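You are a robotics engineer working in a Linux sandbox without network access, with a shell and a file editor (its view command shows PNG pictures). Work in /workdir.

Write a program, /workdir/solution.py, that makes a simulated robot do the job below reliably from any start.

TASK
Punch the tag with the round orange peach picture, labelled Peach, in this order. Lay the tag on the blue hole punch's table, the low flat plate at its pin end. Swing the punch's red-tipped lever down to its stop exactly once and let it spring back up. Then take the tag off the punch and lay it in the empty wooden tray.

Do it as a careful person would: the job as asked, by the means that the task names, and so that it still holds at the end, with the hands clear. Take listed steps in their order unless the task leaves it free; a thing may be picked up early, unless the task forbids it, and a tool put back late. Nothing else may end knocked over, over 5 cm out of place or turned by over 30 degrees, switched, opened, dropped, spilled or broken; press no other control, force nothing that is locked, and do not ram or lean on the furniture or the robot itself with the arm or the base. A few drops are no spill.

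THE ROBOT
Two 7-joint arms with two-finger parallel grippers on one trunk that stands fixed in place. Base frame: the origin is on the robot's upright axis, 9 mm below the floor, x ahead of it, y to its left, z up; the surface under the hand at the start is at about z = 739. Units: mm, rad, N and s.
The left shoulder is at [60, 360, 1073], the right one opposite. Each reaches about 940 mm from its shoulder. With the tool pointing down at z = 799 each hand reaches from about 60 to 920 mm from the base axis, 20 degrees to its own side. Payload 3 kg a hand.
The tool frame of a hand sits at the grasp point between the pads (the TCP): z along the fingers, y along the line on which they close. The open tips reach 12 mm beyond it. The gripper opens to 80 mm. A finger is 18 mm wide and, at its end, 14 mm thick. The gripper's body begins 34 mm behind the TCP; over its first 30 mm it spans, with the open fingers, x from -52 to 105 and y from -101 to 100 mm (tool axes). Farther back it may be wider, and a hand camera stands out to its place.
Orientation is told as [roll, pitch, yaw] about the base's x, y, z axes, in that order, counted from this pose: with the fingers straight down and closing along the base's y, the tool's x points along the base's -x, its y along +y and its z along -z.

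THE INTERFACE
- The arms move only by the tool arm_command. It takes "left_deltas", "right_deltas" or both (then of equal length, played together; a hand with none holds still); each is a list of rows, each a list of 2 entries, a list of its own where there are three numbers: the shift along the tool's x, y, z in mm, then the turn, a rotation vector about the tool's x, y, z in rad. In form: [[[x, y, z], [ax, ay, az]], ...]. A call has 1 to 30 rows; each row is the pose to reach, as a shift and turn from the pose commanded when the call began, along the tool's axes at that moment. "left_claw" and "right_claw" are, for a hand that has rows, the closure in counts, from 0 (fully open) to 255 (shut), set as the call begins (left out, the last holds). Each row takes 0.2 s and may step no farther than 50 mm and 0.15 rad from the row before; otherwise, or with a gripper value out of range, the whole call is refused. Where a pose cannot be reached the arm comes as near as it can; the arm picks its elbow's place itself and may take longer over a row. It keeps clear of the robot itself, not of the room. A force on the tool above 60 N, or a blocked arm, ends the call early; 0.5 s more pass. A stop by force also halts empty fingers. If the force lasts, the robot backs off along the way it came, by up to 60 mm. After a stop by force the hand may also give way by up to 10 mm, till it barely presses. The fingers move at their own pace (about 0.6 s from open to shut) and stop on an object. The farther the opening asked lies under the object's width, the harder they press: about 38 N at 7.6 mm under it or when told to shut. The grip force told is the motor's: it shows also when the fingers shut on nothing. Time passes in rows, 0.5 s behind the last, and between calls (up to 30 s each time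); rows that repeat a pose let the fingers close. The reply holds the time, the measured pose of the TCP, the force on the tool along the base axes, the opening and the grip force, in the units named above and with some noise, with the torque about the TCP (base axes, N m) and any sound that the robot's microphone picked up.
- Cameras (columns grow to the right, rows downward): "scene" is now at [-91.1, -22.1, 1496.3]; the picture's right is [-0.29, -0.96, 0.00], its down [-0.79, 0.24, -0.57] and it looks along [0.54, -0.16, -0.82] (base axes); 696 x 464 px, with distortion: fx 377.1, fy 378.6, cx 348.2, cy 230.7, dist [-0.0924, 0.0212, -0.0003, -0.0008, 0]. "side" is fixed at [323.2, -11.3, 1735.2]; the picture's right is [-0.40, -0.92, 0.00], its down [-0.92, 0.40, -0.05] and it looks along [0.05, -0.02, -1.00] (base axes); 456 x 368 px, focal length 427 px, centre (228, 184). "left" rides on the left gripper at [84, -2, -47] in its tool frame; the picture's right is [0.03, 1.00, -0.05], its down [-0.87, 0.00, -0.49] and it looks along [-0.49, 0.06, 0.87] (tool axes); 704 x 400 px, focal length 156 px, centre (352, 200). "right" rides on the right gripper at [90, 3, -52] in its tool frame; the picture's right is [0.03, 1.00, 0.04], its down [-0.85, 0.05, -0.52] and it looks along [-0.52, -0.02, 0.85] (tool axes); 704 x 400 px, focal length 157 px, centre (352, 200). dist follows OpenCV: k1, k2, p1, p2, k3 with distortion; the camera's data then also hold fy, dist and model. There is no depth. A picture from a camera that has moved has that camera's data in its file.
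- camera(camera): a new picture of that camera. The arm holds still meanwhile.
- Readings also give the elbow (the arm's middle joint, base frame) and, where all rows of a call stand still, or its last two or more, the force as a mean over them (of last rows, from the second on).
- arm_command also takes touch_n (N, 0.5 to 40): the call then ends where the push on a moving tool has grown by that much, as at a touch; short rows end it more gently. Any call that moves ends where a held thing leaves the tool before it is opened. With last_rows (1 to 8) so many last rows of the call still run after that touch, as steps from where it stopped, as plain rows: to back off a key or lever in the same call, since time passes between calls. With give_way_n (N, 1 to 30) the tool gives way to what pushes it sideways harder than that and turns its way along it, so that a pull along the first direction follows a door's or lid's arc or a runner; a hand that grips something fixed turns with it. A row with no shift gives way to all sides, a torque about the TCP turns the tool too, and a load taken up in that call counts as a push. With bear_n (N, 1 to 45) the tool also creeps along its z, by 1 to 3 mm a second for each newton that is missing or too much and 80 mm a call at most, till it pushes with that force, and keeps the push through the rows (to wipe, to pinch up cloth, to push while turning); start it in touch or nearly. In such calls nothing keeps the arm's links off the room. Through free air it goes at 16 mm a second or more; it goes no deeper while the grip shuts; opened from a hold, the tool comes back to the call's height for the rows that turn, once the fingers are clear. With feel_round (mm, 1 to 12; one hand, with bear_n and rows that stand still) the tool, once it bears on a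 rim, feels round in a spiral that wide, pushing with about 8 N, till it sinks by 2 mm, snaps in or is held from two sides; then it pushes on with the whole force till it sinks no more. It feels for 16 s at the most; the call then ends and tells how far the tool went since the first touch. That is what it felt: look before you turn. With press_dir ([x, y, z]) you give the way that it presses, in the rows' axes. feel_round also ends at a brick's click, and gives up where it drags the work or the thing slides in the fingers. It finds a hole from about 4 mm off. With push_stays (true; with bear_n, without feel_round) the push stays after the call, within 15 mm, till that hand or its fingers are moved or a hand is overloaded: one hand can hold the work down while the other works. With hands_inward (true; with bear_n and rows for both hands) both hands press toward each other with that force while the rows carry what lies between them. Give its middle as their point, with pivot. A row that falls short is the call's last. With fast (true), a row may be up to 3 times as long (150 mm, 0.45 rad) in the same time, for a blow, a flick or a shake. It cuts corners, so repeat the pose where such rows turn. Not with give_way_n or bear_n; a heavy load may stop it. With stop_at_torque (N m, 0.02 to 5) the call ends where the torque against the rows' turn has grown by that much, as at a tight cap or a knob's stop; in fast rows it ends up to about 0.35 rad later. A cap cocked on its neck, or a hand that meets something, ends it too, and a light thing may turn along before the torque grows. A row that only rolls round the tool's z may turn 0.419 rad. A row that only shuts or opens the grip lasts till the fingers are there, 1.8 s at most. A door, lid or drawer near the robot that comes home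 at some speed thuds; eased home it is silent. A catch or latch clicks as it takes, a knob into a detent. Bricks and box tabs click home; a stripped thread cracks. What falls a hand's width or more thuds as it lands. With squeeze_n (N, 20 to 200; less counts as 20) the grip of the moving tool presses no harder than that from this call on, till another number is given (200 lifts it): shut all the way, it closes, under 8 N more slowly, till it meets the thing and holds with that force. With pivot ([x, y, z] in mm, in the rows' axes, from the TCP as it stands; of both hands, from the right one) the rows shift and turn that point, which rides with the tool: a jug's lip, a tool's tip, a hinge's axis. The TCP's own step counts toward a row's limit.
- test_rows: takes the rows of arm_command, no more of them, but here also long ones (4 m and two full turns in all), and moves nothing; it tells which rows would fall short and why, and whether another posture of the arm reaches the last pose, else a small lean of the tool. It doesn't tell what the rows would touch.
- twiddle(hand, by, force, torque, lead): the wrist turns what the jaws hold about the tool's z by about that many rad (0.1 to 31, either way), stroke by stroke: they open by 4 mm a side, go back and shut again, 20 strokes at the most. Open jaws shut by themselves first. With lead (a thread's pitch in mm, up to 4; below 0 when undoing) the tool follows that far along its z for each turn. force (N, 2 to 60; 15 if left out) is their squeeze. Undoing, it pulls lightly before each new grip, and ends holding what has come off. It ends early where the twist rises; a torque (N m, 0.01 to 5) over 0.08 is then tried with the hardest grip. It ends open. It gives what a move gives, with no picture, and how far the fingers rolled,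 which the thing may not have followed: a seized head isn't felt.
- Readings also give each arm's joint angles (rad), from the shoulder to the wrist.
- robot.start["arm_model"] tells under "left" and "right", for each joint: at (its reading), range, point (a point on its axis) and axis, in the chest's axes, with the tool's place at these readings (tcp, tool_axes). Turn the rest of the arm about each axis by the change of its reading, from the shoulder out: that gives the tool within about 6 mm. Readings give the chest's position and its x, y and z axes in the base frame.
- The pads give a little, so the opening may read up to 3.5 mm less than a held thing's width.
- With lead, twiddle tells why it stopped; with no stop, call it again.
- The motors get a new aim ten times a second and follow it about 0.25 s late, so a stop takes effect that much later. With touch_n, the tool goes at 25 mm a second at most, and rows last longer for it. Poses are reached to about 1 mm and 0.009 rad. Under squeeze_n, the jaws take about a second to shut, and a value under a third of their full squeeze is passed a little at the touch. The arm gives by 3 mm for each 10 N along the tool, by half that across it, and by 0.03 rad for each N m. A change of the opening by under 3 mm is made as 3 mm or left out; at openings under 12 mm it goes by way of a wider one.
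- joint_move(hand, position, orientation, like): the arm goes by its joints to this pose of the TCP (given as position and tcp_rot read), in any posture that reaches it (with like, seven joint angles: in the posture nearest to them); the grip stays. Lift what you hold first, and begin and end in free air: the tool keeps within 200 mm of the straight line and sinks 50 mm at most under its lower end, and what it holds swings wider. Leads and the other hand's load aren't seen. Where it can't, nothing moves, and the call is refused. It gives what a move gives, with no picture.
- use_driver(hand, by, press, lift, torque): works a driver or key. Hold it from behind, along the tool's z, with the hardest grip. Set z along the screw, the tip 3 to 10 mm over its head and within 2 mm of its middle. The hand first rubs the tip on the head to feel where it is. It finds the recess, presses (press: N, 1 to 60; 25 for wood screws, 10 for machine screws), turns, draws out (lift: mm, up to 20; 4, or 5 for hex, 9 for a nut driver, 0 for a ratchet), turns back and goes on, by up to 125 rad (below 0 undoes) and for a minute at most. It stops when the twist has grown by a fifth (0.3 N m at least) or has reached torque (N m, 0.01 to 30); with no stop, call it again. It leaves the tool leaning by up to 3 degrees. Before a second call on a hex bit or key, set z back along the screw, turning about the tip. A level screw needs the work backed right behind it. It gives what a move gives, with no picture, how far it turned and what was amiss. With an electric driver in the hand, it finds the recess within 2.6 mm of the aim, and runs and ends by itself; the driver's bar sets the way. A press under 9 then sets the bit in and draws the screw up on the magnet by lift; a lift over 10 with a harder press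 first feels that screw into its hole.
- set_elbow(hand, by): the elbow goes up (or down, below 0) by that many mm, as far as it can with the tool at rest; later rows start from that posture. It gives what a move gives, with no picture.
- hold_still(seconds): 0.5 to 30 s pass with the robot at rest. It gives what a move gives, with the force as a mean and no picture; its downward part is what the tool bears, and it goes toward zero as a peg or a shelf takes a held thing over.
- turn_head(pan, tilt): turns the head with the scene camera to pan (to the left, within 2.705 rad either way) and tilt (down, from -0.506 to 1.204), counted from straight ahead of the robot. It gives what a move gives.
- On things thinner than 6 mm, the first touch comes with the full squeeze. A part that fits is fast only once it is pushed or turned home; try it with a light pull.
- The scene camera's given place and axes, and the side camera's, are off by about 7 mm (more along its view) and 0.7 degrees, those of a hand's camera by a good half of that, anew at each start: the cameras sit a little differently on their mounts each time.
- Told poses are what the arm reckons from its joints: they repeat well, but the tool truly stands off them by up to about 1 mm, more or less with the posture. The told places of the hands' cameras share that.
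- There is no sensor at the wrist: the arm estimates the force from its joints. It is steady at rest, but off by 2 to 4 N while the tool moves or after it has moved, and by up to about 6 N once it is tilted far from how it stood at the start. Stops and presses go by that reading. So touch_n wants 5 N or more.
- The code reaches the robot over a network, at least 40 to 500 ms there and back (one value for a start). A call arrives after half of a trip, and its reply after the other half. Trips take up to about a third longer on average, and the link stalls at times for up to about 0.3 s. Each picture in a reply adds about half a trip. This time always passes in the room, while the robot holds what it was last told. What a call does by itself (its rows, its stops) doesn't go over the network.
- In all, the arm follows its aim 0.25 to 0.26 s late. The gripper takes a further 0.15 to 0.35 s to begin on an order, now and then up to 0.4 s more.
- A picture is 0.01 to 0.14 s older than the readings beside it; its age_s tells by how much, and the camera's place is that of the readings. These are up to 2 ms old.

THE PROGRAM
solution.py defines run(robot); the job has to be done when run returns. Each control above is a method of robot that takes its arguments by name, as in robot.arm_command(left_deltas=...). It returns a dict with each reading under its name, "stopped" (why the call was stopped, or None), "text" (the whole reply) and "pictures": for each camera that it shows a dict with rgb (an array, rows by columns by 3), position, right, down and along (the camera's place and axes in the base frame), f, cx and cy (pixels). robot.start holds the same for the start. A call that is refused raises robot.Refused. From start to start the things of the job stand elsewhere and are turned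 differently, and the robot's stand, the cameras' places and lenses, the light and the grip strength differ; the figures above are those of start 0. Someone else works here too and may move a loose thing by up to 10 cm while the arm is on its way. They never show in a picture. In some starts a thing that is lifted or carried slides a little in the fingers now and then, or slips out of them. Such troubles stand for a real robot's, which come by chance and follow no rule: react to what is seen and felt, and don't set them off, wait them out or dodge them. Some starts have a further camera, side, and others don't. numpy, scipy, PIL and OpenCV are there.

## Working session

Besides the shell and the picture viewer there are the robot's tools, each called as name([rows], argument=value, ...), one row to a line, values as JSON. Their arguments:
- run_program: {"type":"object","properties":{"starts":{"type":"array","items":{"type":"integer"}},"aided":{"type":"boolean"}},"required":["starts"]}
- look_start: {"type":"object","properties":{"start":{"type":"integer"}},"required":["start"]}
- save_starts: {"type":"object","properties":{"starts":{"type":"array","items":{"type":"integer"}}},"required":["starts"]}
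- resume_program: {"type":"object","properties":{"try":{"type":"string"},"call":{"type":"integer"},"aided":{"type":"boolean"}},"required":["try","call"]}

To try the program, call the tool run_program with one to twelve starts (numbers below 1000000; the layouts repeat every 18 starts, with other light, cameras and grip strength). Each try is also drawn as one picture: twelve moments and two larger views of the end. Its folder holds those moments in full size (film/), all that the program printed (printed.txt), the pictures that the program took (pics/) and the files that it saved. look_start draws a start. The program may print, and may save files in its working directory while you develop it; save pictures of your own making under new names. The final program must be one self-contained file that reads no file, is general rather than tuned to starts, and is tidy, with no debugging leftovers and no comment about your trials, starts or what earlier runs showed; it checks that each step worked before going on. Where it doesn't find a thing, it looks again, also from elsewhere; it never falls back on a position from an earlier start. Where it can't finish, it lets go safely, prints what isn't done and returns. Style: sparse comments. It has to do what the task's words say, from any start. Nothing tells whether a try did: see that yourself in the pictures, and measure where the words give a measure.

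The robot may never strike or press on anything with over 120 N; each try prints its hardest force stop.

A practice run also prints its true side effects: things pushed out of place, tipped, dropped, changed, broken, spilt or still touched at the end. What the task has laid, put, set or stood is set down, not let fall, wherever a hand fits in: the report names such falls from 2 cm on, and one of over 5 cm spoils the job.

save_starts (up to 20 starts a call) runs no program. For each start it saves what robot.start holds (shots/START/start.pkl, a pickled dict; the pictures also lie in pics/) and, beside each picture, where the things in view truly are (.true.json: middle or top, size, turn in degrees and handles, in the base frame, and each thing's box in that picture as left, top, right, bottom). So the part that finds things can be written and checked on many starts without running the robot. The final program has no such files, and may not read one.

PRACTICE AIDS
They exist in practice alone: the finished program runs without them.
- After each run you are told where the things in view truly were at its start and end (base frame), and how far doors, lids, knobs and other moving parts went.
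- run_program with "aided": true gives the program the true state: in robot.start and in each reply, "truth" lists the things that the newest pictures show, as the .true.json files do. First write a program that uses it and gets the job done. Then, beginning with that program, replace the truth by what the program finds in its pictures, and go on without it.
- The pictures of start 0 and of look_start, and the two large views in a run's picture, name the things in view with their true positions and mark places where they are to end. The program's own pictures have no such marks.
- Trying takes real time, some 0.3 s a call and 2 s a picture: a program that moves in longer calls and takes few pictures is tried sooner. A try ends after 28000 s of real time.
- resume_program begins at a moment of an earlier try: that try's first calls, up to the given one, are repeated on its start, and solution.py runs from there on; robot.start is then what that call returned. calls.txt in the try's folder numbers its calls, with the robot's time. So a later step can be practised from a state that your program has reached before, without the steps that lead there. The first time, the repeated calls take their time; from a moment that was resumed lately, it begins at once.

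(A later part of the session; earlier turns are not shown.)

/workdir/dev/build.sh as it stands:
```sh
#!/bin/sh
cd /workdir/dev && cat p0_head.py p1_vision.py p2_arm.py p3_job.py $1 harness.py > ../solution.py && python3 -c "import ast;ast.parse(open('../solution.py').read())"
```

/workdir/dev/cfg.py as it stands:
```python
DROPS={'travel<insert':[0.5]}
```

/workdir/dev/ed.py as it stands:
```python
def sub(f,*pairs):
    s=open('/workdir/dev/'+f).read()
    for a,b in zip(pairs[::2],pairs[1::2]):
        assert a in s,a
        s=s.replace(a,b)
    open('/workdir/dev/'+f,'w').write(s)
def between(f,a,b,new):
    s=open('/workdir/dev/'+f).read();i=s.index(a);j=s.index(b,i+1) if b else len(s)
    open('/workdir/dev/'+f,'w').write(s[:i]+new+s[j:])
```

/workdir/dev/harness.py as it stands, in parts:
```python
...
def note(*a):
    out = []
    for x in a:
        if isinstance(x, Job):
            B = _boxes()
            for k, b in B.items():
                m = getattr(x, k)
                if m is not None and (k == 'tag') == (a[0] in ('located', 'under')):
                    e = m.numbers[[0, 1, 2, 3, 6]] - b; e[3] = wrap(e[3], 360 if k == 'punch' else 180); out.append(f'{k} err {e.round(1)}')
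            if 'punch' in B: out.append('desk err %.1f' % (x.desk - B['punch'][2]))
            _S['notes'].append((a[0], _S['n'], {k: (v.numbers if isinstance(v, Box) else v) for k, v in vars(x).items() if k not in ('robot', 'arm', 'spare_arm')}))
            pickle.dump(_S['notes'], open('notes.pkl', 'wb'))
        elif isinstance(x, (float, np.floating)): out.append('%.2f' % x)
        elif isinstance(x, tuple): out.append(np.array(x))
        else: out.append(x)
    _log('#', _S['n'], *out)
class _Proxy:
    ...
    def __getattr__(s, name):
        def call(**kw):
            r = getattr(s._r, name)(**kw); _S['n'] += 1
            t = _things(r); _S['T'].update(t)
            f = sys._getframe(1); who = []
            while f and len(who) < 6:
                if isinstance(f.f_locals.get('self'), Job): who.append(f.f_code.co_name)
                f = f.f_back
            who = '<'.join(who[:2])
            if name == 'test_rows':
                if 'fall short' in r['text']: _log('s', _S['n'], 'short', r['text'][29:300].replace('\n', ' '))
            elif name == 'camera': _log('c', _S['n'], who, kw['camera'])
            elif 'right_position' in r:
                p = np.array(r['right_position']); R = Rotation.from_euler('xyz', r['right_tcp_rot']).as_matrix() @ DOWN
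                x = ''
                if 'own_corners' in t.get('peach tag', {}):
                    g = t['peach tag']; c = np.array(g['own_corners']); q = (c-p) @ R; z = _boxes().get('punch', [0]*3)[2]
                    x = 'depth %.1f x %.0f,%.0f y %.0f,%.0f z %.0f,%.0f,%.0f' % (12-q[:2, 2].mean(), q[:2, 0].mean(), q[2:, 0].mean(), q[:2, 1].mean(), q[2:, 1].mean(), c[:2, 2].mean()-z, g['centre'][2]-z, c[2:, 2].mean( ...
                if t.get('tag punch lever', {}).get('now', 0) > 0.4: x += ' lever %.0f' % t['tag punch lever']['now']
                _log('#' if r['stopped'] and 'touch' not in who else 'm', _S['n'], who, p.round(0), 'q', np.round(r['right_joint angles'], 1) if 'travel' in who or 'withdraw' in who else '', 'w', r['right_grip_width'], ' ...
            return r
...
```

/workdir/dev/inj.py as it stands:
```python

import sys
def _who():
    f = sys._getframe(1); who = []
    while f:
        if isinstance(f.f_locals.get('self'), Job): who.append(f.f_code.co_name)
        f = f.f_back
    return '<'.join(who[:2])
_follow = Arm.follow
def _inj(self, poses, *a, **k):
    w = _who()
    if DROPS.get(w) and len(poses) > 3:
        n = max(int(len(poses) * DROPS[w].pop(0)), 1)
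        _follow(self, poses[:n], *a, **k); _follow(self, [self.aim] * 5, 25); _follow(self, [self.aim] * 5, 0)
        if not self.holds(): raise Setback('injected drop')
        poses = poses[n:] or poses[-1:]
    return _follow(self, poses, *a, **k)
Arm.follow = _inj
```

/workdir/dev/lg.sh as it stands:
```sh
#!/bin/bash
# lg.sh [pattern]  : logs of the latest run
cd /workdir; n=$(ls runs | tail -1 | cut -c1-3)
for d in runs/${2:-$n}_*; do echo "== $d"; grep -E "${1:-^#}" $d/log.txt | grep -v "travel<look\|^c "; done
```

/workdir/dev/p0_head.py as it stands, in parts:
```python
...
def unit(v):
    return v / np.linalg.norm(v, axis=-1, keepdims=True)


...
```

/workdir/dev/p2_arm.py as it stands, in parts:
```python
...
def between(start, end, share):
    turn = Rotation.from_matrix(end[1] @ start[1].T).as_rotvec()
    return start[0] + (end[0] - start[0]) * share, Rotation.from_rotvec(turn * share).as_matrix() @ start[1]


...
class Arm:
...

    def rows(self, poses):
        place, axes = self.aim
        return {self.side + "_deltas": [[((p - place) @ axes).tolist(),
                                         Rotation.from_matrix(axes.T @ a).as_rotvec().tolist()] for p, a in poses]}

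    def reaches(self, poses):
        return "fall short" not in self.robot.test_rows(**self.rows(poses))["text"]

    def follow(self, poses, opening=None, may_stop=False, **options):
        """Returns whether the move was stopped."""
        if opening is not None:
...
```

```bash
cd /workdir && dev/lg.sh '^#|Error|^s|m [0-9]+ (slide|scoop|carry)' | grep -v 'survey\| tray \[1. 1. 1. 1.' | cut -c1-140 | head -70
```

```text
== runs/022_start14
# 23 calib 5 [-0.01  0.    0.   -0.2  -1.7   2.5 ] 1.00
# 31 punch [0.61 1.   0.82 0.97]
# 39 measure True 1.00 [0.84 0.83 0.84 0.84] [ 0.25  0.46 -0.13 -0.45  1.92 -2.33]
# 39 located tag err [-0.5 -0.9  1.  -0.1  1.4] desk err -0.4 [-0.62  1.63] [-36.25 166.55   3.35]
# 43 confirm [1.   1.   0.94 0.94] [-0.15 -0.02  0.   -0.14]
# 46 touch True -0.80
# 47 confirm [1.   0.62 0.88 0.5 ] [ 0.03  0.43  0.   -0.36]
# 47 under tag err [-0.5 -0.5  1.  -0.4  1.4] desk err -1.2
m 48 scoop<pick_up [474. 330. 756.] q  w 45.6 F [-1. -1. -0.] depth 13.1 x -1,-1 y 21,-55 z 21,20,20 
m 49 scoop<pick_up [474. 330. 756.] q  w 5.5 F [-1. -1. -0.] depth 8.0 x -1,-1 y 2,-68 z 29,22,20 
m 50 scoop<pick_up [474. 331. 766.] q  w 5.5 F [ 0. -2. -1.] depth 8.4 x -1,-1 y 2,-50 z 40,25,13 
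m 51 scoop<pick_up [474. 331. 766.] q  w 1.2 F [ 0. -2. -0.] depth 8.6 x -1,-1 y 1,-53 z 41,24,19 
m 52 carry<scoop [471. 330. 839.] q  w 1.2 F [ 1. -2.  0.] depth 8.6 x -1,-1 y -0,2 z 115,79,42 
# 56 SETBACK injected drop
s 60 short row 3, 4 (row 3: joint 7 at its end (1 is at the shoulder); short by 22.0 mm and 0.646 rad; another posture of the arm reaches th
s 61 short row 3, 4 (row 3: joint 7 at its end (1 is at the shoulder); short by 22.0 mm and 0.646 rad; another posture of the arm reaches th
s 62 short row 3, 4 (row 3: joint 7 at its end (1 is at the shoulder); short by 25.0 mm and 0.646 rad; another posture of the arm reaches th
s 63 short row 3, 4 (row 3: joint 7 at its end (1 is at the shoulder); short by 33.0 mm and 0.873 rad; another posture of the arm reaches th
s 64 short row 3, 4 (row 3: joint 7 at its end (1 is at the shoulder); short by 33.0 mm and 0.873 rad; another posture of the arm reaches th
s 65 short row 3, 4 (row 3: joint 7 at its end (1 is at the shoulder); short by 35.0 mm and 0.873 rad; another posture of the arm reaches th
s 66 short row 3, 4 (row 3: joint 7 at its end (1 is at the shoulder); short by 38.0 mm and 0.995 rad; another posture of the arm reaches th
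s 67 short row 3, 4 (row 3: joint 7 at its end (1 is at the shoulder); short by 38.0 mm and 0.995 rad; another posture of the arm reaches th
s 68 short row 3, 4 (row 3: joint 7 at its end (1 is at the shoulder); short by 42.0 mm and 0.977 rad; another posture of the arm reaches th
# 77 measure True 0.97 [0.84 0.84 0.85 0.85] [-0.07 -0.16  0.8  -0.15  2.43 -1.96]
# 77 located tag err [ 0.  -1.2  2.1  0.1  1.2] desk err -1.2 [-0.21  0.95] [60.58 99.72  4.57]
# 91 feel_desk_front<way_to_edge [ 392. -200.  734.] q  w 0.0 F [-1. -1.  1.] depth -1.0 x -27,73 y -466,-468 z 0,0,0 stopped in row 5 (righ
# 95 feel_desk_front<way_to_edge [ 379. -200.  734.] q  w 0.0 F [-0. -1.  1.] depth 2.8 x -14,86 y -465,-467 z 0,0,0 stopped in row 5 (right
# 99 feel_desk_front<way_to_edge [ 372. -200.  734.] q  w 0.0 F [-1. -2. -0.] depth -2.4 x -7,93 y -465,-467 z 0,0,0 stopped in row 5 (right
# 114 feel_desk_front<way_to_edge [365. 200. 734.] q  w 0.0 F [-1. -0. -0.] depth 0.3 x -1,99 y -65,-68 z 0,0,0 stopped in row 5 (right hand
# 118 feel_desk_front<way_to_edge [337. 200. 734.] q  w 0.0 F [-0. -1. -0.] depth 0.1 x 26,126 y -66,-68 z 0,0,0 stopped in row 5 (right han
# 131 brinks [ 379.16 -200.    732.82] [344.78 200.   732.82]
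# 139 touch True 2.48
m 140 slide<pick_up [361. 204. 735.] q  w 0.0 F [-0.  0.  5.] depth -1.0 x 16,-84 y 1,2 z 0,0,0 
m 141 slide<pick_up [360. 203. 764.] q  w 0.0 F [-0. -0. -0.] depth -29.6 x 16,-84 y 0,3 z 0,0,0 
s 142 short row 3, 4 (row 3: joint 7 at its end (1 is at the shoulder); short by 6.0 mm and 0.576 rad; another posture of the arm reaches th
s 143 short row 3, 4 (row 3: joint 7 at its end (1 is at the shoulder); short by 5.0 mm and 0.559 rad; another posture of the arm reaches th
s 144 short row 3, 4 (row 3: joint 7 at its end (1 is at the shoulder); short by 11.0 mm and 0.576 rad; another posture of the arm reaches t
s 145 short row 3, 4 (row 3: joint 7 at its end (1 is at the shoulder); short by 9.0 mm and 0.855 rad; another posture of the arm reaches th
s 146 short row 3, 4 (row 3: joint 7 at its end (1 is at the shoulder); short by 9.0 mm and 0.838 rad; another posture of the arm reaches th
s 147 short row 3, 4 (row 3: joint 7 at its end (1 is at the shoulder); short by 15.0 mm and 0.838 rad; another posture of the arm reaches t
s 148 short row 3, 4 (row 3: joint 7 at its end (1 is at the shoulder); short by 7.0 mm and 0.908 rad; another posture of the arm reaches th
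s 149 short row 3 (row 3: joint 7 at its end (1 is at the shoulder); short by 8.0 mm and 0.908 rad; another posture of the arm reaches the l
s 150 short row 3, 4 (row 3: joint 7 at its end (1 is at the shoulder); short by 21.0 mm and 0.925 rad; another posture of the arm reaches t
# 159 measure True 1.00 [0.85 0.84 0.85 0.84] [ 0.17  0.13  0.36 -0.02  2.44 -1.89]
# Traceback (most recent call last):
_pickle.PicklingError: Can't pickle <class '<run_path>.Lane'>: import of module '<run_path>' failed
```

```bash
cd /workdir/dev && python3 - <<'E'
from ed import *
between('p2_arm.py','    def rows(','    def reaches','''    def rows(self, poses):
        place, axes = self.aim
        rows, last = [], np.zeros(3)
        for p, a in poses:
            turn = Rotation.from_matrix(axes.T @ a).as_rotvec()
            last = turn - 2 * np.pi * unit(turn) if np.linalg.norm(turn - last) > np.pi else turn
            rows.append([((p - place) @ axes).tolist(), last.tolist()])
        return {self.side + "_deltas": rows}

''')
sub('harness.py',"'spare_arm')","'spare_arm', 'desk_front')","'touch' not in who","'touch' not in who and 'feel' not in who")
E
./build.sh "cfg.py inj.py"
```

```text
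(no output)
```

run_program(starts=[14], aided=true)

```text
start 14: the program ran to its end; ended at 376 s after 270 calls; force stops 0; side effects: none; picture: runs/023_start14/film.png
truly, at the start (base frame, mm): peach tag middle [505.0, 335.0, 742.0], its own corners [[451.0, 357.0, 742.0], [460.0, 298.0, 742.0], [559.0, 314.0, 742.0], [549.0, 373.0, 742.0]], 100% lying open; tag punch's table top [485.0, 171.0, 733.0], turned -85.0 degrees; tag punch lever middle [572.0, 179.0, 785.0], turned to -0.0 degrees (shut 0.0, open 21.0); wooden tag tray middle [480.0, -64.0, 730.0], turned -27.0 degrees; thread tension dial middle [727.0, -303.0, 949.0], turned to 90.0 degrees (shut 0.0, open 180.0); cream ribbon reel middle [505.0, 335.0, 732.0], turned 95.0 degrees; bobbin cover middle [699.0, -253.0, 796.0], slid to 0.0 (shut 0.0, open 34.0); plum tag middle [678.0, 53.0, 722.0], its own corners [[627.0, 80.0, 722.0], [629.0, 21.0, 722.0], [729.0, 25.0, 722.0], [727.0, 84.0, 722.0]], 100% lying open; accessory drawer middle [741.0, -186.0, 760.0], slid to 0.0 (shut 0.0, open 53.0); presser foot middle [768.0, -247.0, 832.0], slid to 5.9 (shut 0.0, open 9.0); tag punch middle [550.0, 177.0, 748.0], turned -85.0 degrees; stitch width dial middle [726.0, -384.0, 919.0], turned to 96.0 degrees (shut 0.0, open 120.0); journal page middle [656.0, 464.0, 722.0], its own corners [[579.0, 503.0, 722.0], [593.0, 404.0, 722.0], [732.0, 424.0, 722.0], [718.0, 523.0, 722.0]], 100% lying open; lemon tag middle [667.0, 131.0, 722.0], its own corners [[612.0, 150.0, 722.0], [623.0, 92.0, 722.0], [721.0, 112.0, 722.0], [710.0, 170.0, 722.0]], 100% lying open; muslin strip middle [652.0, 318.0, 722.0], its own corners [[594.0, 344.0, 722.0], [595.0, 297.0, 722.0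], [709.0, 293.0, 722.0], [709.0, 341.0, 722.0]], 100% lying open; presser foot lever middle [860.0, -227.0, 884.0], turned to 70.0 degrees (shut 0.0, open 70.0)
truly, at the end (base frame, mm): peach tag middle [483.0, -70.0, 726.0], its own corners [[454.0, -20.0, 726.0], [425.0, -71.0, 726.0], [512.0, -120.0, 726.0], [541.0, -69.0, 726.0]], 100% lying open; tag punch's table top [486.0, 171.0, 733.0], turned -85.0 degrees; tag punch lever middle [573.0, 179.0, 785.0], turned to -0.0 degrees (shut 0.0, open 21.0); wooden tag tray middle [480.0, -64.0, 730.0], turned -27.0 degrees; bobbin cover middle [699.0, -253.0, 796.0], slid to 0.0 (shut 0.0, open 34.0); tag punch middle [551.0, 177.0, 748.0], turned -85.0 degrees; thread tension dial middle [727.0, -303.0, 949.0], turned to 90.0 degrees (shut 0.0, open 180.0); plum tag middle [678.0, 53.0, 722.0], its own corners [[627.0, 80.0, 722.0], [629.0, 21.0, 722.0], [729.0, 25.0, 722.0], [727.0, 84.0, 722.0]], 100% lying open; accessory drawer middle [741.0, -186.0, 760.0], slid to 0.0 (shut 0.0, open 53.0); lemon tag middle [668.0, 131.0, 722.0], its own corners [[612.0, 149.0, 722.0], [625.0, 91.0, 722.0], [723.0, 112.0, 722.0], [710.0, 170.0, 722.0]], 100% lying open; presser foot middle [768.0, -247.0, 832.0], slid to 5.9 (shut 0.0, open 9.0); stitch width dial middle [726.0, -384.0, 919.0], turned to 96.0 degrees (shut 0.0, open 120.0)
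truly, parts that move: tag punch lever turns from 0 (shut) to 21 (open) degrees: -0 at the start, -0 to 21 on the way, -0 at the end; thread tension dial turns from 0 (shut) to 180 (open) degrees: 90 at the start, 90 to 90 on the way, 90 at the end; bobbin cover slides from 0 (shut) to 34 (open) mm: 0 at the start, 0 to 0 on the way, 0 at the end; accessory drawer slides from 0 (shut) to 53 (open) mm: 0 at the start, 0 to 0 on the way, 0 at the end; presser foot slides from 0 (shut) to 9 (open) mm: 5.9 at the start, 5.9 to 5.9 on the way, 5.9 at the end; stitch width dial turns from 0 (shut) to 120 (open) degrees: 96 at the start, 96 to 96 on the way, 96 at the end; presser foot lever turns from 0 (shut) to 70 (open) degrees: 70 at the start, 70 to 70 on the way, 70 at the end; stitch length dial turns from 0 (shut) to 90 (open) degrees: 60 at the start, 60 to 60 on the way, 60 at the end
```

```bash
cd /workdir && dev/lg.sh '^#|Error|^s|m [0-9]+ (slide|scoop|carry)' | grep -v 'survey\| tray \[1. 1. 1. 1.' | cut -c1-130 | tail -n +15 | head -60
```

```text
# 56 SETBACK injected drop
# 68 measure True 0.98 [0.84 0.84 0.85 0.85] [ 0.26  0.16  0.01 -0.65  1.46 -1.5 ]
# 68 located tag err [ 0.3 -0.8  1.3  0.2  1.3] desk err -1.1 [-0.2   1.26] [61.6  97.98  9.45]
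# 122 brinks [ 379.16 -200.    732.92] [344.78 200.   732.92]
# 130 touch True 2.18
m 131 slide<pick_up [362. 218. 735.] q  w 0.0 F [0. 1. 3.] depth -1.1 x 16,-84 y 3,-4 z 0,0,0 
m 132 slide<pick_up [362. 217. 763.] q  w 0.0 F [-0. -0.  1.] depth -29.1 x 16,-83 y 4,-3 z 0,0,0 
# 141 measure True 1.00 [0.85 0.84 0.85 0.85] [ 0.21  0.24  0.23 -0.51  2.09 -2.2 ]
# 141 located tag err [-0.3 -0.7  0.8  0.   1.7] desk err -1.1 [-0.57  1.46] [85.06 47.99 10.22]
# 149 touch True 2.28
m 150 slide<pick_up [386. 160. 735.] q  w 0.0 F [ 1. -1.  4.] depth -1.3 x 65,-35 y 5,-3 z 0,0,0 
m 151 slide<pick_up [387. 160. 764.] q  w 0.0 F [-0. -1. -0.] depth -30.0 x 65,-35 y 5,-2 z 0,0,0 
# 159 measure True 1.00 [0.84 0.84 0.84 0.85] [ 0.2   0.37 -0.14 -0.59  1.5  -2.46]
# 159 located tag err [-0.3 -0.8  0.8  0.2  1.6] desk err -1.1 [-0.43  1.67] [113.92   0.79   0.28]
# 163 confirm [1. 1. 1. 1.] [-0.34  0.22  0.   -0.06]
# 163 under tag err [-0.7 -0.6  0.8  0.1  1.6] desk err -1.1
m 164 scoop<pick_up [340. 156. 735.] q  w 45.6 F [-0. -2. -0.] depth 13.4 x 0,-1 y 22,-55 z 0,0,0 
m 165 scoop<pick_up [340. 156. 735.] q  w 5.5 F [-0. -2.  0.] depth 9.4 x 0,0 y 3,-67 z 9,2,0 
m 166 scoop<pick_up [340. 155. 746.] q  w 5.5 F [ 0. -1. -1.] depth 9.4 x -0,-0 y 2,-55 z 21,7,0 
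m 167 scoop<pick_up [340. 156. 746.] q  w 1.2 F [ 0. -1. -1.] depth 9.8 x -0,0 y 1,-53 z 22,5,0 
m 168 carry<scoop [337. 155. 838.] q  w 1.2 F [-1. -2. -0.] depth 9.7 x 0,0 y -0,3 z 115,79,42 
# 172 confirm [1.   0.5  0.92 0.42] [2.1  0.6  0.   0.02]
# 186 measure False 0.75 [0.65 0.52 0.69 0.56] [ 3.1   0.8   0.31 -3.56  4.3  -5.22]
# 186 located tag err [-0.6 -0.8  1.2 -0.6  2. ] desk err -1.1 [-1.01  2.32] [-0.43  1.08  0.47]
# 190 confirm [0.5  0.65 1.   0.77] [ 0.14  0.89  0.   -0.16]
# 208 lever 27.00 21.13 [-1.6 -3.5 16.9]
# 214 sprang [1.  1.  0.8 1. ]
# 222 tray punch err [-1.5 -2.2 -1.1  0.7  3.3] tray err [-0.8 -0.5 -1.1  0.1  2.7] desk err -1.1 [1.   1.   1.   0.95] [162.71 13
# 230 measure False 0.75 [0.64 0.51 0.69 0.56] [ 3.54  0.59  0.22 -4.12  1.73 -2.29]
# 230 located tag err [-0.2 -0.9  1.7 -0.2  1.5] desk err -1.1 [-1.2   2.86] [-1.09  0.41  0.2 ]
# 234 confirm [1.   0.38 0.69 0.5 ] [0.15 0.42 0.   0.33]
# 237 touch True 0.79
# 238 confirm [1.   0.38 0.69 0.  ] [0.55 2.87 0.   1.72]
# 238 under tag err [0.3 2.  1.7 1.5 1.5] desk err -0.3
m 242 carry<draw_out [362. 155. 830.] q  w 1.4 F [ 0. -1. -1.] depth 13.4 x 0,3 y 1,3 z 109,73,36 
# 243 approach -26.90 180 45
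# 247 confirm [0.4 1.  0.4 1. ] [1.01 0.24 0.   0.18]
# 259 tray punch err [-1.5 -2.2 -0.3  0.7  3.3] tray err [-0.8 -0.7 -0.3  0.1  2.5] desk err -0.3 [1.   1.   1.   0.93] [162.49 13
# 267 measure True 0.67 [0.8  0.73 0.84 0.84] [-1.7  -0.13  3.62 -0.5  -2.57  4.98]
# 267 located tag err [ 1.5  0.  -2.9 -0.   1.7] desk err -0.3 [ 3.04 -5.28] [ 32.62 266.29  35.05]
```

```bash
cd /workdir/dev; ls; cat build.sh; wc -l p0_head.py p1_vision.py p2_arm.py p3_job.py harness.py inj.py cfg.py; cat p0_head.py p1_vision.py
```

```text
bak1
build.sh
cfg.py
common.py
crop.py
e1.py
e2.py
e3.py
e4.py
e5.py
e6.py
e7.py
ed.py
harness.py
ik.py
inj.py
lg.sh
lib0.py
o1.txt
o2.txt
p0_head.py
p1_vision.py
p2_arm.py
p3_job.py
pics.py
rv.py
t1.py
t2.py
t3.py
t4.py
t5.py
t6.py
#!/bin/sh
cd /workdir/dev && cat p0_head.py p1_vision.py p2_arm.py p3_job.py $1 harness.py > ../solution.py && python3 -c "import ast;ast.parse(open('../solution.py').read())"
   85 p0_head.py
  309 p1_vision.py
  141 p2_arm.py
  525 p3_job.py
   68 harness.py
   18 inj.py
    1 cfg.py
 1147 total
"""Punch the peach tag and lay it in the wooden tray."""
import contextlib
import itertools

import cv2
import numpy as np
from scipy import ndimage
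from scipy.optimize import least_squares, minimize
from scipy.spatial.transform import Rotation

UP = np.array([0.0, 0.0, 1.0])
DOWN = np.diag([-1.0, 1.0, -1.0])


def about(axis, degrees):
    return Rotation.from_euler(axis, degrees, degrees=True).as_matrix()


def unit(v):
    return v / np.linalg.norm(v, axis=-1, keepdims=True)


def bearing(v):
    return np.degrees(np.arctan2(v[1], v[0]))


def wrap(degrees, period=360):
    return (degrees + period / 2) % period - period / 2


def first(candidates):
    return next(filter(None, candidates), None)


def correlation(a, b):
    a, b = a - a.mean(), b - b.mean()
    return float((a * b).sum() / np.sqrt((a * a).sum() * (b * b).sum() + 1e-9))


class View:
    """A picture with its camera; mount corrects the camera's turn and place in its own axes."""

    def __init__(self, picture, mount=np.zeros(6)):
        self.rgb = np.asarray(picture["rgb"], np.float32)
        self.told_axes = np.array([picture[k] for k in ("right", "down", "along")], float).T
        self.told_place = np.array(picture["position"], float)
        self.focal = np.array([picture["f"], picture.get("fy", picture["f"])])
        self.centre = np.array([picture["cx"], picture["cy"]]) - 0.5
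        self.dist = picture.get("dist")
        self.remount(mount)

    def remount(self, mount):
        self.axes = self.told_axes @ Rotation.from_rotvec(mount[:3]).as_matrix()
        self.place = self.told_place + self.told_axes @ mount[3:]

    def project(self, points):
        q = (points - self.place) @ self.axes
        xy = q[..., :2] / np.maximum(q[..., 2:], 1.0)
        if self.dist is not None:
            r2 = np.minimum((xy ** 2).sum(-1, keepdims=True), 4.0)
            xy = xy * (1 + self.dist[0] * r2 + self.dist[1] * r2 ** 2)
        return xy * self.focal + self.centre

    def ray(self, pixels):
        xy = (pixels - self.centre) / self.focal
        return np.concatenate([xy, np.ones_like(xy[..., :1])], -1) @ self.axes.T

    def on_level(self, pixels, z):
        ray = self.ray(pixels)
        return self.place + ray * (z - self.place[2]) / ray[..., 2:]

    def at(self, pixels):
        """Colours at these pixels; NaN outside the picture."""
        flat = np.clip(pixels, -9, 9999).reshape(-1, 2).astype(np.float32)
        rows = np.resize(flat, (len(flat) // 1024 + 1, 1024, 2))
        out = cv2.remap(self.rgb, rows, None, cv2.INTER_LINEAR, borderValue=(np.nan,) * 3)
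        return out.reshape(-1, 3)[:len(flat)].reshape(pixels.shape[:-1] + (3,))

    def colours(self, points):
        return self.at(self.project(points))


def level_grid(z, step, xs=(230, 950), ys=(-620, 620)):
    x, y = np.meshgrid(np.arange(*xs, step), np.arange(*ys, step), indexing="ij")
    return np.stack([x, y, np.full(x.shape, float(z))], -1)


class Box:
    """Middle of the underside, heading, pitch and roll in degrees, length, width and height."""

    def __init__(self, *numbers):
        self.numbers = np.hstack(numbers).astype(float)
        self.centre, self.size = self.numbers[:3], self.numbers[6:]
        self.heading, self.length, self.width = self.numbers[[3, 6, 7]]
        self.axes = about("ZYX", self.numbers[3:6])

    def point(self, shares):
        return self.centre + (np.asarray(shares) * self.size) @ self.axes.T

    def turned_round(self):
        heading, pitch, roll = self.numbers[3:6]
        return Box(self.centre, wrap(heading + 180), -pitch, -roll, self.size)

    def facing(self, heading):
        return self if abs(wrap(self.heading - heading)) <= 90 else self.turned_round()

    def gap(self, points):
        """Level distance of points from the outline, below 0 inside it."""
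        beyond = np.abs((points - self.centre) @ about("z", self.heading))[..., :2] - self.size[:2] / 2
        return np.linalg.norm(np.maximum(beyond, 0), axis=-1) + np.minimum(beyond.max(-1), 0)


# The round orange fruit (O) and the green leaves (v) as printed on the tag.
PEACH_SKETCH = (".........vvv..vv.",
                ".........vvvvvv..",
                ".........vvv.....",
                ".......OO..v..vv.",
                "......OOOOO...vv.",
                "......OOOOO..vvv.",
                "......OOOOO..vv.v",
                "........OOO.vv..v",
                "............v..vv")
TAG_SIZE = np.array([102.0, 60.3, 0.0])
PUNCH_SIZE = np.array([160.5, 68.0, 12.0])
NEAR_END, FRUIT = (-0.5, 0, 0), (0.0, 0.1, 0)
CORNERS = [(u, v, 0) for u in (-0.5, 0.5) for v in (-0.5, 0.5)]
REEL_RADIUS = 38.0
TRAY_HEIGHT, TRAY_FLOOR, TRAY_WALL = 18.0, 4.0, 6.0

# Places on the punch: along its plate from the middle, across, and above the desk.
BACK_STOP = np.array([-14.7, 0.0, 11.8])
PIVOT = np.array([-46.0, 0.0, 46.7])
PRESS_POINT = np.array([54.0, 0.0, 78.0])
RED_TIP = Box(48, 0, 73, 0, -13.7, 0, 47, 30.6, 0)
LEVER_SWING = 21.0


def on_punch(punch, place):
    return punch.centre + punch.axes @ place * punch.length / PUNCH_SIZE[0]


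def paper(rgb):
    return rgb[..., 0] / 255


def blue(rgb):
    return (rgb[..., 1] + rgb[..., 2] - 2 * rgb[..., 0]) / (rgb.sum(-1) + 60) - 0.2 * (rgb[..., 0] / 255) ** 4


def red(rgb):
    return (rgb[..., 0] - rgb[..., 1]) / 255


def wood(rgb):
    return (0.4 * rgb[..., 0] + 0.6 * rgb[..., 1] - 0.8 * rgb[..., 2]) / (rgb[..., 1] + 60)


class Outline:
    """Places round a box, as shares of its size, where a colour field falls off toward the outside."""

    def __init__(self, field, along, foot=0.0, part=lambda shares: shares):
        rows = [(s / 2, v, 0, s, 0, 0) for s in (-1, 1) for v in np.linspace(-0.42, 0.42, len(along))]
        rows = np.array(rows + [(u, s / 2, 0, 0, s, 0) for s in (-1, 1) for u in along])
        self.field, self.outward = field, rows[:, 3:]
        self.low, self.high = part(rows[:, :3] + foot * UP), part(rows[:, :3] + UP)


# The middle of the tag's long sides is left out: its support shows there.
PAPER = Outline(paper, np.r_[np.linspace(-0.47, -0.27, 8), np.linspace(0.27, 0.47, 8)])
PLATE = Outline(blue, np.linspace(-0.46, 0.46, 24), foot=0.5)
HANDLE = Outline(red, np.linspace(-0.4, 0.4, 10), part=lambda shares: RED_TIP.point(shares) / PUNCH_SIZE)
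RIM = Outline(wood, np.linspace(-0.42, 0.42, 20))
TAG, PUNCH, TRAY = [PAPER], [PLATE, HANDLE], [RIM]

SLIDES = (12, 12, 0, 9, 0, 0, 0, 0, 0)
STANDS = (12, 12, 12, 9, 0, 0, 0, 0, 0)
LIES_ANY_WAY = (12, 12, 12, 9, 9, 6, 0, 0, 0)


class Edges:
    """Where a view shows the silhouette of a box, sought within reach mm of the guess."""

    def __init__(self, view, box, outline, reach):
        self.view = view
        outward = outline.outward @ box.axes.T
        facing = ((view.place - box.point(outline.low)) * outward).sum(1, keepdims=True) > 0
        self.shares = np.where(facing, outline.low, outline.high)
        points = box.point(self.shares)
        pixels = view.project(points)
        tangent = unit(view.project(points + np.cross(box.axes[:, 2], outward)) - pixels + 1e-9)
        normal = tangent[:, ::-1] * [1, -1]
        per_mm = ((view.project(points + outward) - pixels) * normal).sum(1)
        self.normal = normal * np.sign(per_mm)[:, None]
        span = np.clip(np.abs(per_mm) * reach, 2.5, 18)[:, None]
        steps = np.arange(-span.max() - 2, span.max() + 2, 0.2)
        line = pixels[:, None] + steps[:, None] * self.normal[:, None]
        profile = outline.field(sum(view.at(line + s * tangent[:, None]) for s in (-1, 0, 1)) / 3)
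        fall = np.nan_to_num(-ndimage.gaussian_filter1d(profile, 4, order=1))
        peaks = fall * (fall == ndimage.maximum_filter1d(fall, 5)) * np.maximum(1 - 0.6 * (steps / span) ** 2, 0)
        self.pixels = pixels + steps[peaks.argmax(1), None] * self.normal
        self.seen = peaks.max(1) > max(0.2 * np.percentile(peaks.max(1), 75), 0.003)

    def misses(self, box):
        return ((self.view.project(box.point(self.shares)) - self.pixels) * self.normal).sum(1) * self.seen

    def support(self, box, tolerance=1.2):
        """Share of each side that lies on an edge in the picture."""
        return (self.seen & (np.abs(self.misses(box)) < tolerance)).reshape(4, -1).mean(1)


def softened(misses):
    return np.sign(misses) * np.sqrt(np.log1p((misses / 0.6) ** 2))


def fit(views, guess, outlines, spread, reaches=(8, 4, 2)):
    """Fits a box to its edges; spread tells how unsure each of its numbers is, 0 for fixed."""
    spread = np.array(spread, float)
    box, change = guess, np.zeros(9)
    for reach in reaches:
        edges = [Edges(view, box, outline, reach) for view in views for outline in outlines]

        def residuals(x):
            trial = Box(guess.numbers + x * spread)
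            return np.hstack([softened(e.misses(trial) * 2 / reach) for e in edges] + [x])

        change = least_squares(residuals, change, max_nfev=30).x
        box = Box(guess.numbers + change * spread)
    box.edges = edges
    box.support = np.mean([e.support(box) for e in edges], 0)
    return box


def calibrate(sightings):
    """The hand camera's mount and the tag that together explain sightings from several sides."""
    spread = np.array([0.01, 0.01, 0.01, 6, 6, 6, 30, 30, 30, 9, 9, 9, 9, 6, 0, 1])
    guess = np.r_[np.zeros(6), sightings[0].numbers, 0]
    edges, change = [s.edges[0] for s in sightings], np.zeros(16)

    def apply(x):
        numbers = guess + x * spread
        for e in edges:
            e.view.remount(numbers[:6])
        return numbers[:6], Box(numbers[6:15]), numbers[15]

    def residuals(x, weight):
        _, trial, glow = apply(x)
        return np.hstack([softened((e.misses(trial) + glow * e.seen) * weight) / weight for e in edges] + [x])

    for weight in (0.1, 0.4, 1):
        change = least_squares(residuals, change, args=(weight,), max_nfev=40).x
        mount, tag, _ = apply(change)
        edges = [Edges(e.view, tag, PAPER, 2.5) for e in edges]
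    return mount, tag, min(e.support(tag, 1.8).mean() for e in edges)


def side_contrasts(view, outline, centres, headings, sizes, margin):
    """How much each side of these level rectangles stands out."""
    shares, outward = outline.low[1::2], outline.outward[1::2]
    turns = about("z", np.reshape(headings, (-1, 1)))
    inner, outer = (outline.field(view.colours(centres[:, None] + np.einsum(
        "nij,nmj->nmi", turns, shares * sizes[:, None] + m * outward))) for m in (-margin, margin))
    return np.nan_to_num(inner - outer).reshape(len(centres), 4, -1).mean(2)


def blobs(image, grid, small, large, count):
    image = np.nan_to_num(image, nan=float(np.nanmedian(image)))
    response = cv2.GaussianBlur(image, None, small) - cv2.GaussianBlur(image, None, large)
    peaks = (response == ndimage.maximum_filter(response, int(2 * large))) & (response > 0.012)
    return grid[peaks][np.argsort(-response[peaks])[:count]]


def combinations(*choices):
    return [a.ravel() for a in np.meshgrid(*choices)]


def best_of(scored):
    return max(scored, key=lambda pair: pair[0])[1] if scored else None


def desk_height(views, low, high):
    """The level at which the views agree best about the pattern on the desk."""
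    def agreement(z):
        maps = []
        for view in views:
            grey = np.sqrt(view.colours(level_grid(z, 6)).mean(-1))
            known = np.isfinite(grey).astype(np.float32)
            grey = np.nan_to_num(grey)
            local = cv2.GaussianBlur(grey, None, 6) / (cv2.GaussianBlur(known, None, 6) + 1e-6)
            maps.append(cv2.GaussianBlur((grey - local) * known, None, 1.2))
        return sum(correlation(a, b) for n, a in enumerate(maps) for b in maps[:n])

    return max(np.arange(low, high, 5.0), key=agreement)


def peach_likeness(view, tag):
    """How well the tag's print agrees with the sketch, in redness and in ink, up to 1."""
    u, v = np.meshgrid(np.linspace(-0.41, 0.41, 43), np.linspace(-0.365, 0.365, 23))
    rgb = view.colours(tag.point(np.stack([u, v, 0 * u], -1)))
    if np.isnan(rgb).any():
        return 0.0
    darkest = rgb.min(-1)
    white = np.median(rgb[darkest >= np.percentile(darkest, 60)], 0) + 1
    r, g, b = cv2.resize(rgb / white, (17, 9), interpolation=cv2.INTER_AREA).reshape(-1, 3).T
    fruit, leaf = (np.array([c == mark for c in "".join(PEACH_SKETCH)], float) for mark in "Ov")
    return max(min(correlation((r - g)[::way], fruit - 0.35 * leaf), correlation(-b[::way], fruit + 0.55 * leaf))
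               for way in (1, -1))


def find_tag(view, desk):
    grid = level_grid(desk + 15, 2.5)
    heading, scale, across, along = combinations(np.arange(-90, 90, 5), np.arange(0.86, 1.3, 0.08),
                                                 (-11, -7, 7, 11), (-5, 0, 5))
    found = []
    for fruit in blobs(red(view.colours(grid)), grid, 2.5, 7, 12):
        offsets = np.einsum("nij,nj->ni", about("z", heading[:, None]), np.c_[along, across, 0 * along])
        sizes = scale[:, None] * TAG_SIZE
        sides = side_contrasts(view, PAPER, fruit + offsets, heading, sizes, 4)
        contrast = sides.mean(1) + sides.min(1)
        n = contrast.argmax()
        if contrast[n] < 0.2:
            continue
        tag = fit([view], Box(fruit + offsets[n], heading[n], 0, 0, sizes[n]), TAG, (9, 9, 0, 9, 0, 0, 9, 6, 0))
        likeness = peach_likeness(view, tag)
        if likeness > 0.6 and tag.support.mean() > 0.5 and 1.4 < tag.length / tag.width < 2:
            found.append((likeness, tag))
    return best_of(found)


def find_print(view, desk, size):
    """The likeliest tag by its print alone, which also shows on a ground as light as its paper."""
    grid = level_grid(desk + 10, 2.5)
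    guesses = [Box(fruit - about("z", heading) @ (FRUIT * size), heading, 0, 0, size)
               for fruit in blobs(red(view.colours(grid)), grid, 2.5, 7, 10) for heading in range(0, 360, 12)]
    return max(guesses, key=lambda tag: peach_likeness(view, tag), default=None)


def measure_tag(views, guess):
    """How the tag lies, by its outline where that shows and else by its print; None if it isn't there."""
    def moved(x):
        return Box(guess.numbers + np.r_[x, 0, 0, 0] * LIES_ANY_WAY)

    def unlikeness(x):
        return 0.01 * x[4:] @ x[4:] - sum(peach_likeness(view, moved(x)) for view in views)

    change = np.zeros(6)
    for step in (0.7, 0.3):
        change = minimize(unlikeness, change, method="Nelder-Mead",
                          options={"initial_simplex": change + step * np.eye(7, 6), "maxfev": 250}).x
    whole = min(peach_likeness(view, moved(change)) for view in views) > 0.68
    tag = fit(views, moved(change) if whole else guess, TAG, LIES_ANY_WAY, (14, 8, 4, 2, 2))
    support = min(e.support(tag, 1.6).mean() for e in tag.edges)
    note("measure", whole, support, np.array([peach_likeness(v, t) for t in (tag, moved(change)) for v in views]), moved(change).numbers[:6] - tag.numbers[:6])
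    if support > (0.65 if whole else 0.5) and max(peach_likeness(view, tag) for view in views) > 0.35:
        return tag
    return moved(change) if whole else None


def find_punch(view, desk, scales=(0.95, 1.0, 1.05, 1.1)):
    grid = level_grid(desk + RED_TIP.centre[2] * np.mean(scales), 3)
    heading, scale = combinations(np.arange(-180, 180, 4), scales)
    offsets, sizes = about("z", heading[:, None]) @ RED_TIP.centre * scale[:, None], scale[:, None] * PUNCH_SIZE
    found = []
    for tip in blobs(red(view.colours(grid)), grid, 4, 10, 8):
        contrast = side_contrasts(view, PLATE, tip - offsets, heading, sizes, 8)[:, 1:].mean(1)
        n = contrast.argmax()
        if contrast[n] > 0.06:
            punch = fit([view], Box(tip - offsets[n], heading[n], 0, 0, sizes[n]), PUNCH, SLIDES, (10, 5, 3))
            if min(e.support(punch).mean() for e in punch.edges) > 0.3:
                found.append((contrast[n] + punch.support.mean(), punch))
    return best_of(found)


def find_tray(view, desk, ruled_out=()):
    step = 3
    grid = level_grid(desk + TRAY_HEIGHT / 2, step)
    rgb = np.nan_to_num(view.colours(grid))
    field = cv2.GaussianBlur(wood(rgb), None, 1)
    found = []
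    for level in np.arange(0.12, 0.42, 0.02):
        mask = cv2.morphologyEx(ndimage.binary_fill_holes(field > level).astype(np.uint8), cv2.MORPH_OPEN,
                                cv2.getStructuringElement(cv2.MORPH_ELLIPSE, (11, 11)))
        labels, count = ndimage.label(mask)
        for n in range(1, count + 1):
            cells = labels == n
            middle, (length, width), heading = cv2.minAreaRect(grid[cells][:, :2].astype(np.float32))
            if length < width:
                length, width, heading = width, length, heading + 90
            if 125 < length < 215 and 100 < width < 175 and cells.sum() * step ** 2 > 0.88 * length * width:
                tray = fit([view], Box(middle, desk, heading, 0, 0, length, width, TRAY_HEIGHT), TRAY,
                           (10, 10, 0, 6, 0, 0, 12, 12, 0), (10, 5, 3))
                r, _, b = rgb[cells].mean(0)
                if tray.support.mean() > 0.5 and all(tray.gap(place) > 0 for place in ruled_out):
                    found.append(((r - b) / r - 0.3 * b / 255 + 0.1 * tray.support.mean(), tray))
    return best_of(found)
```

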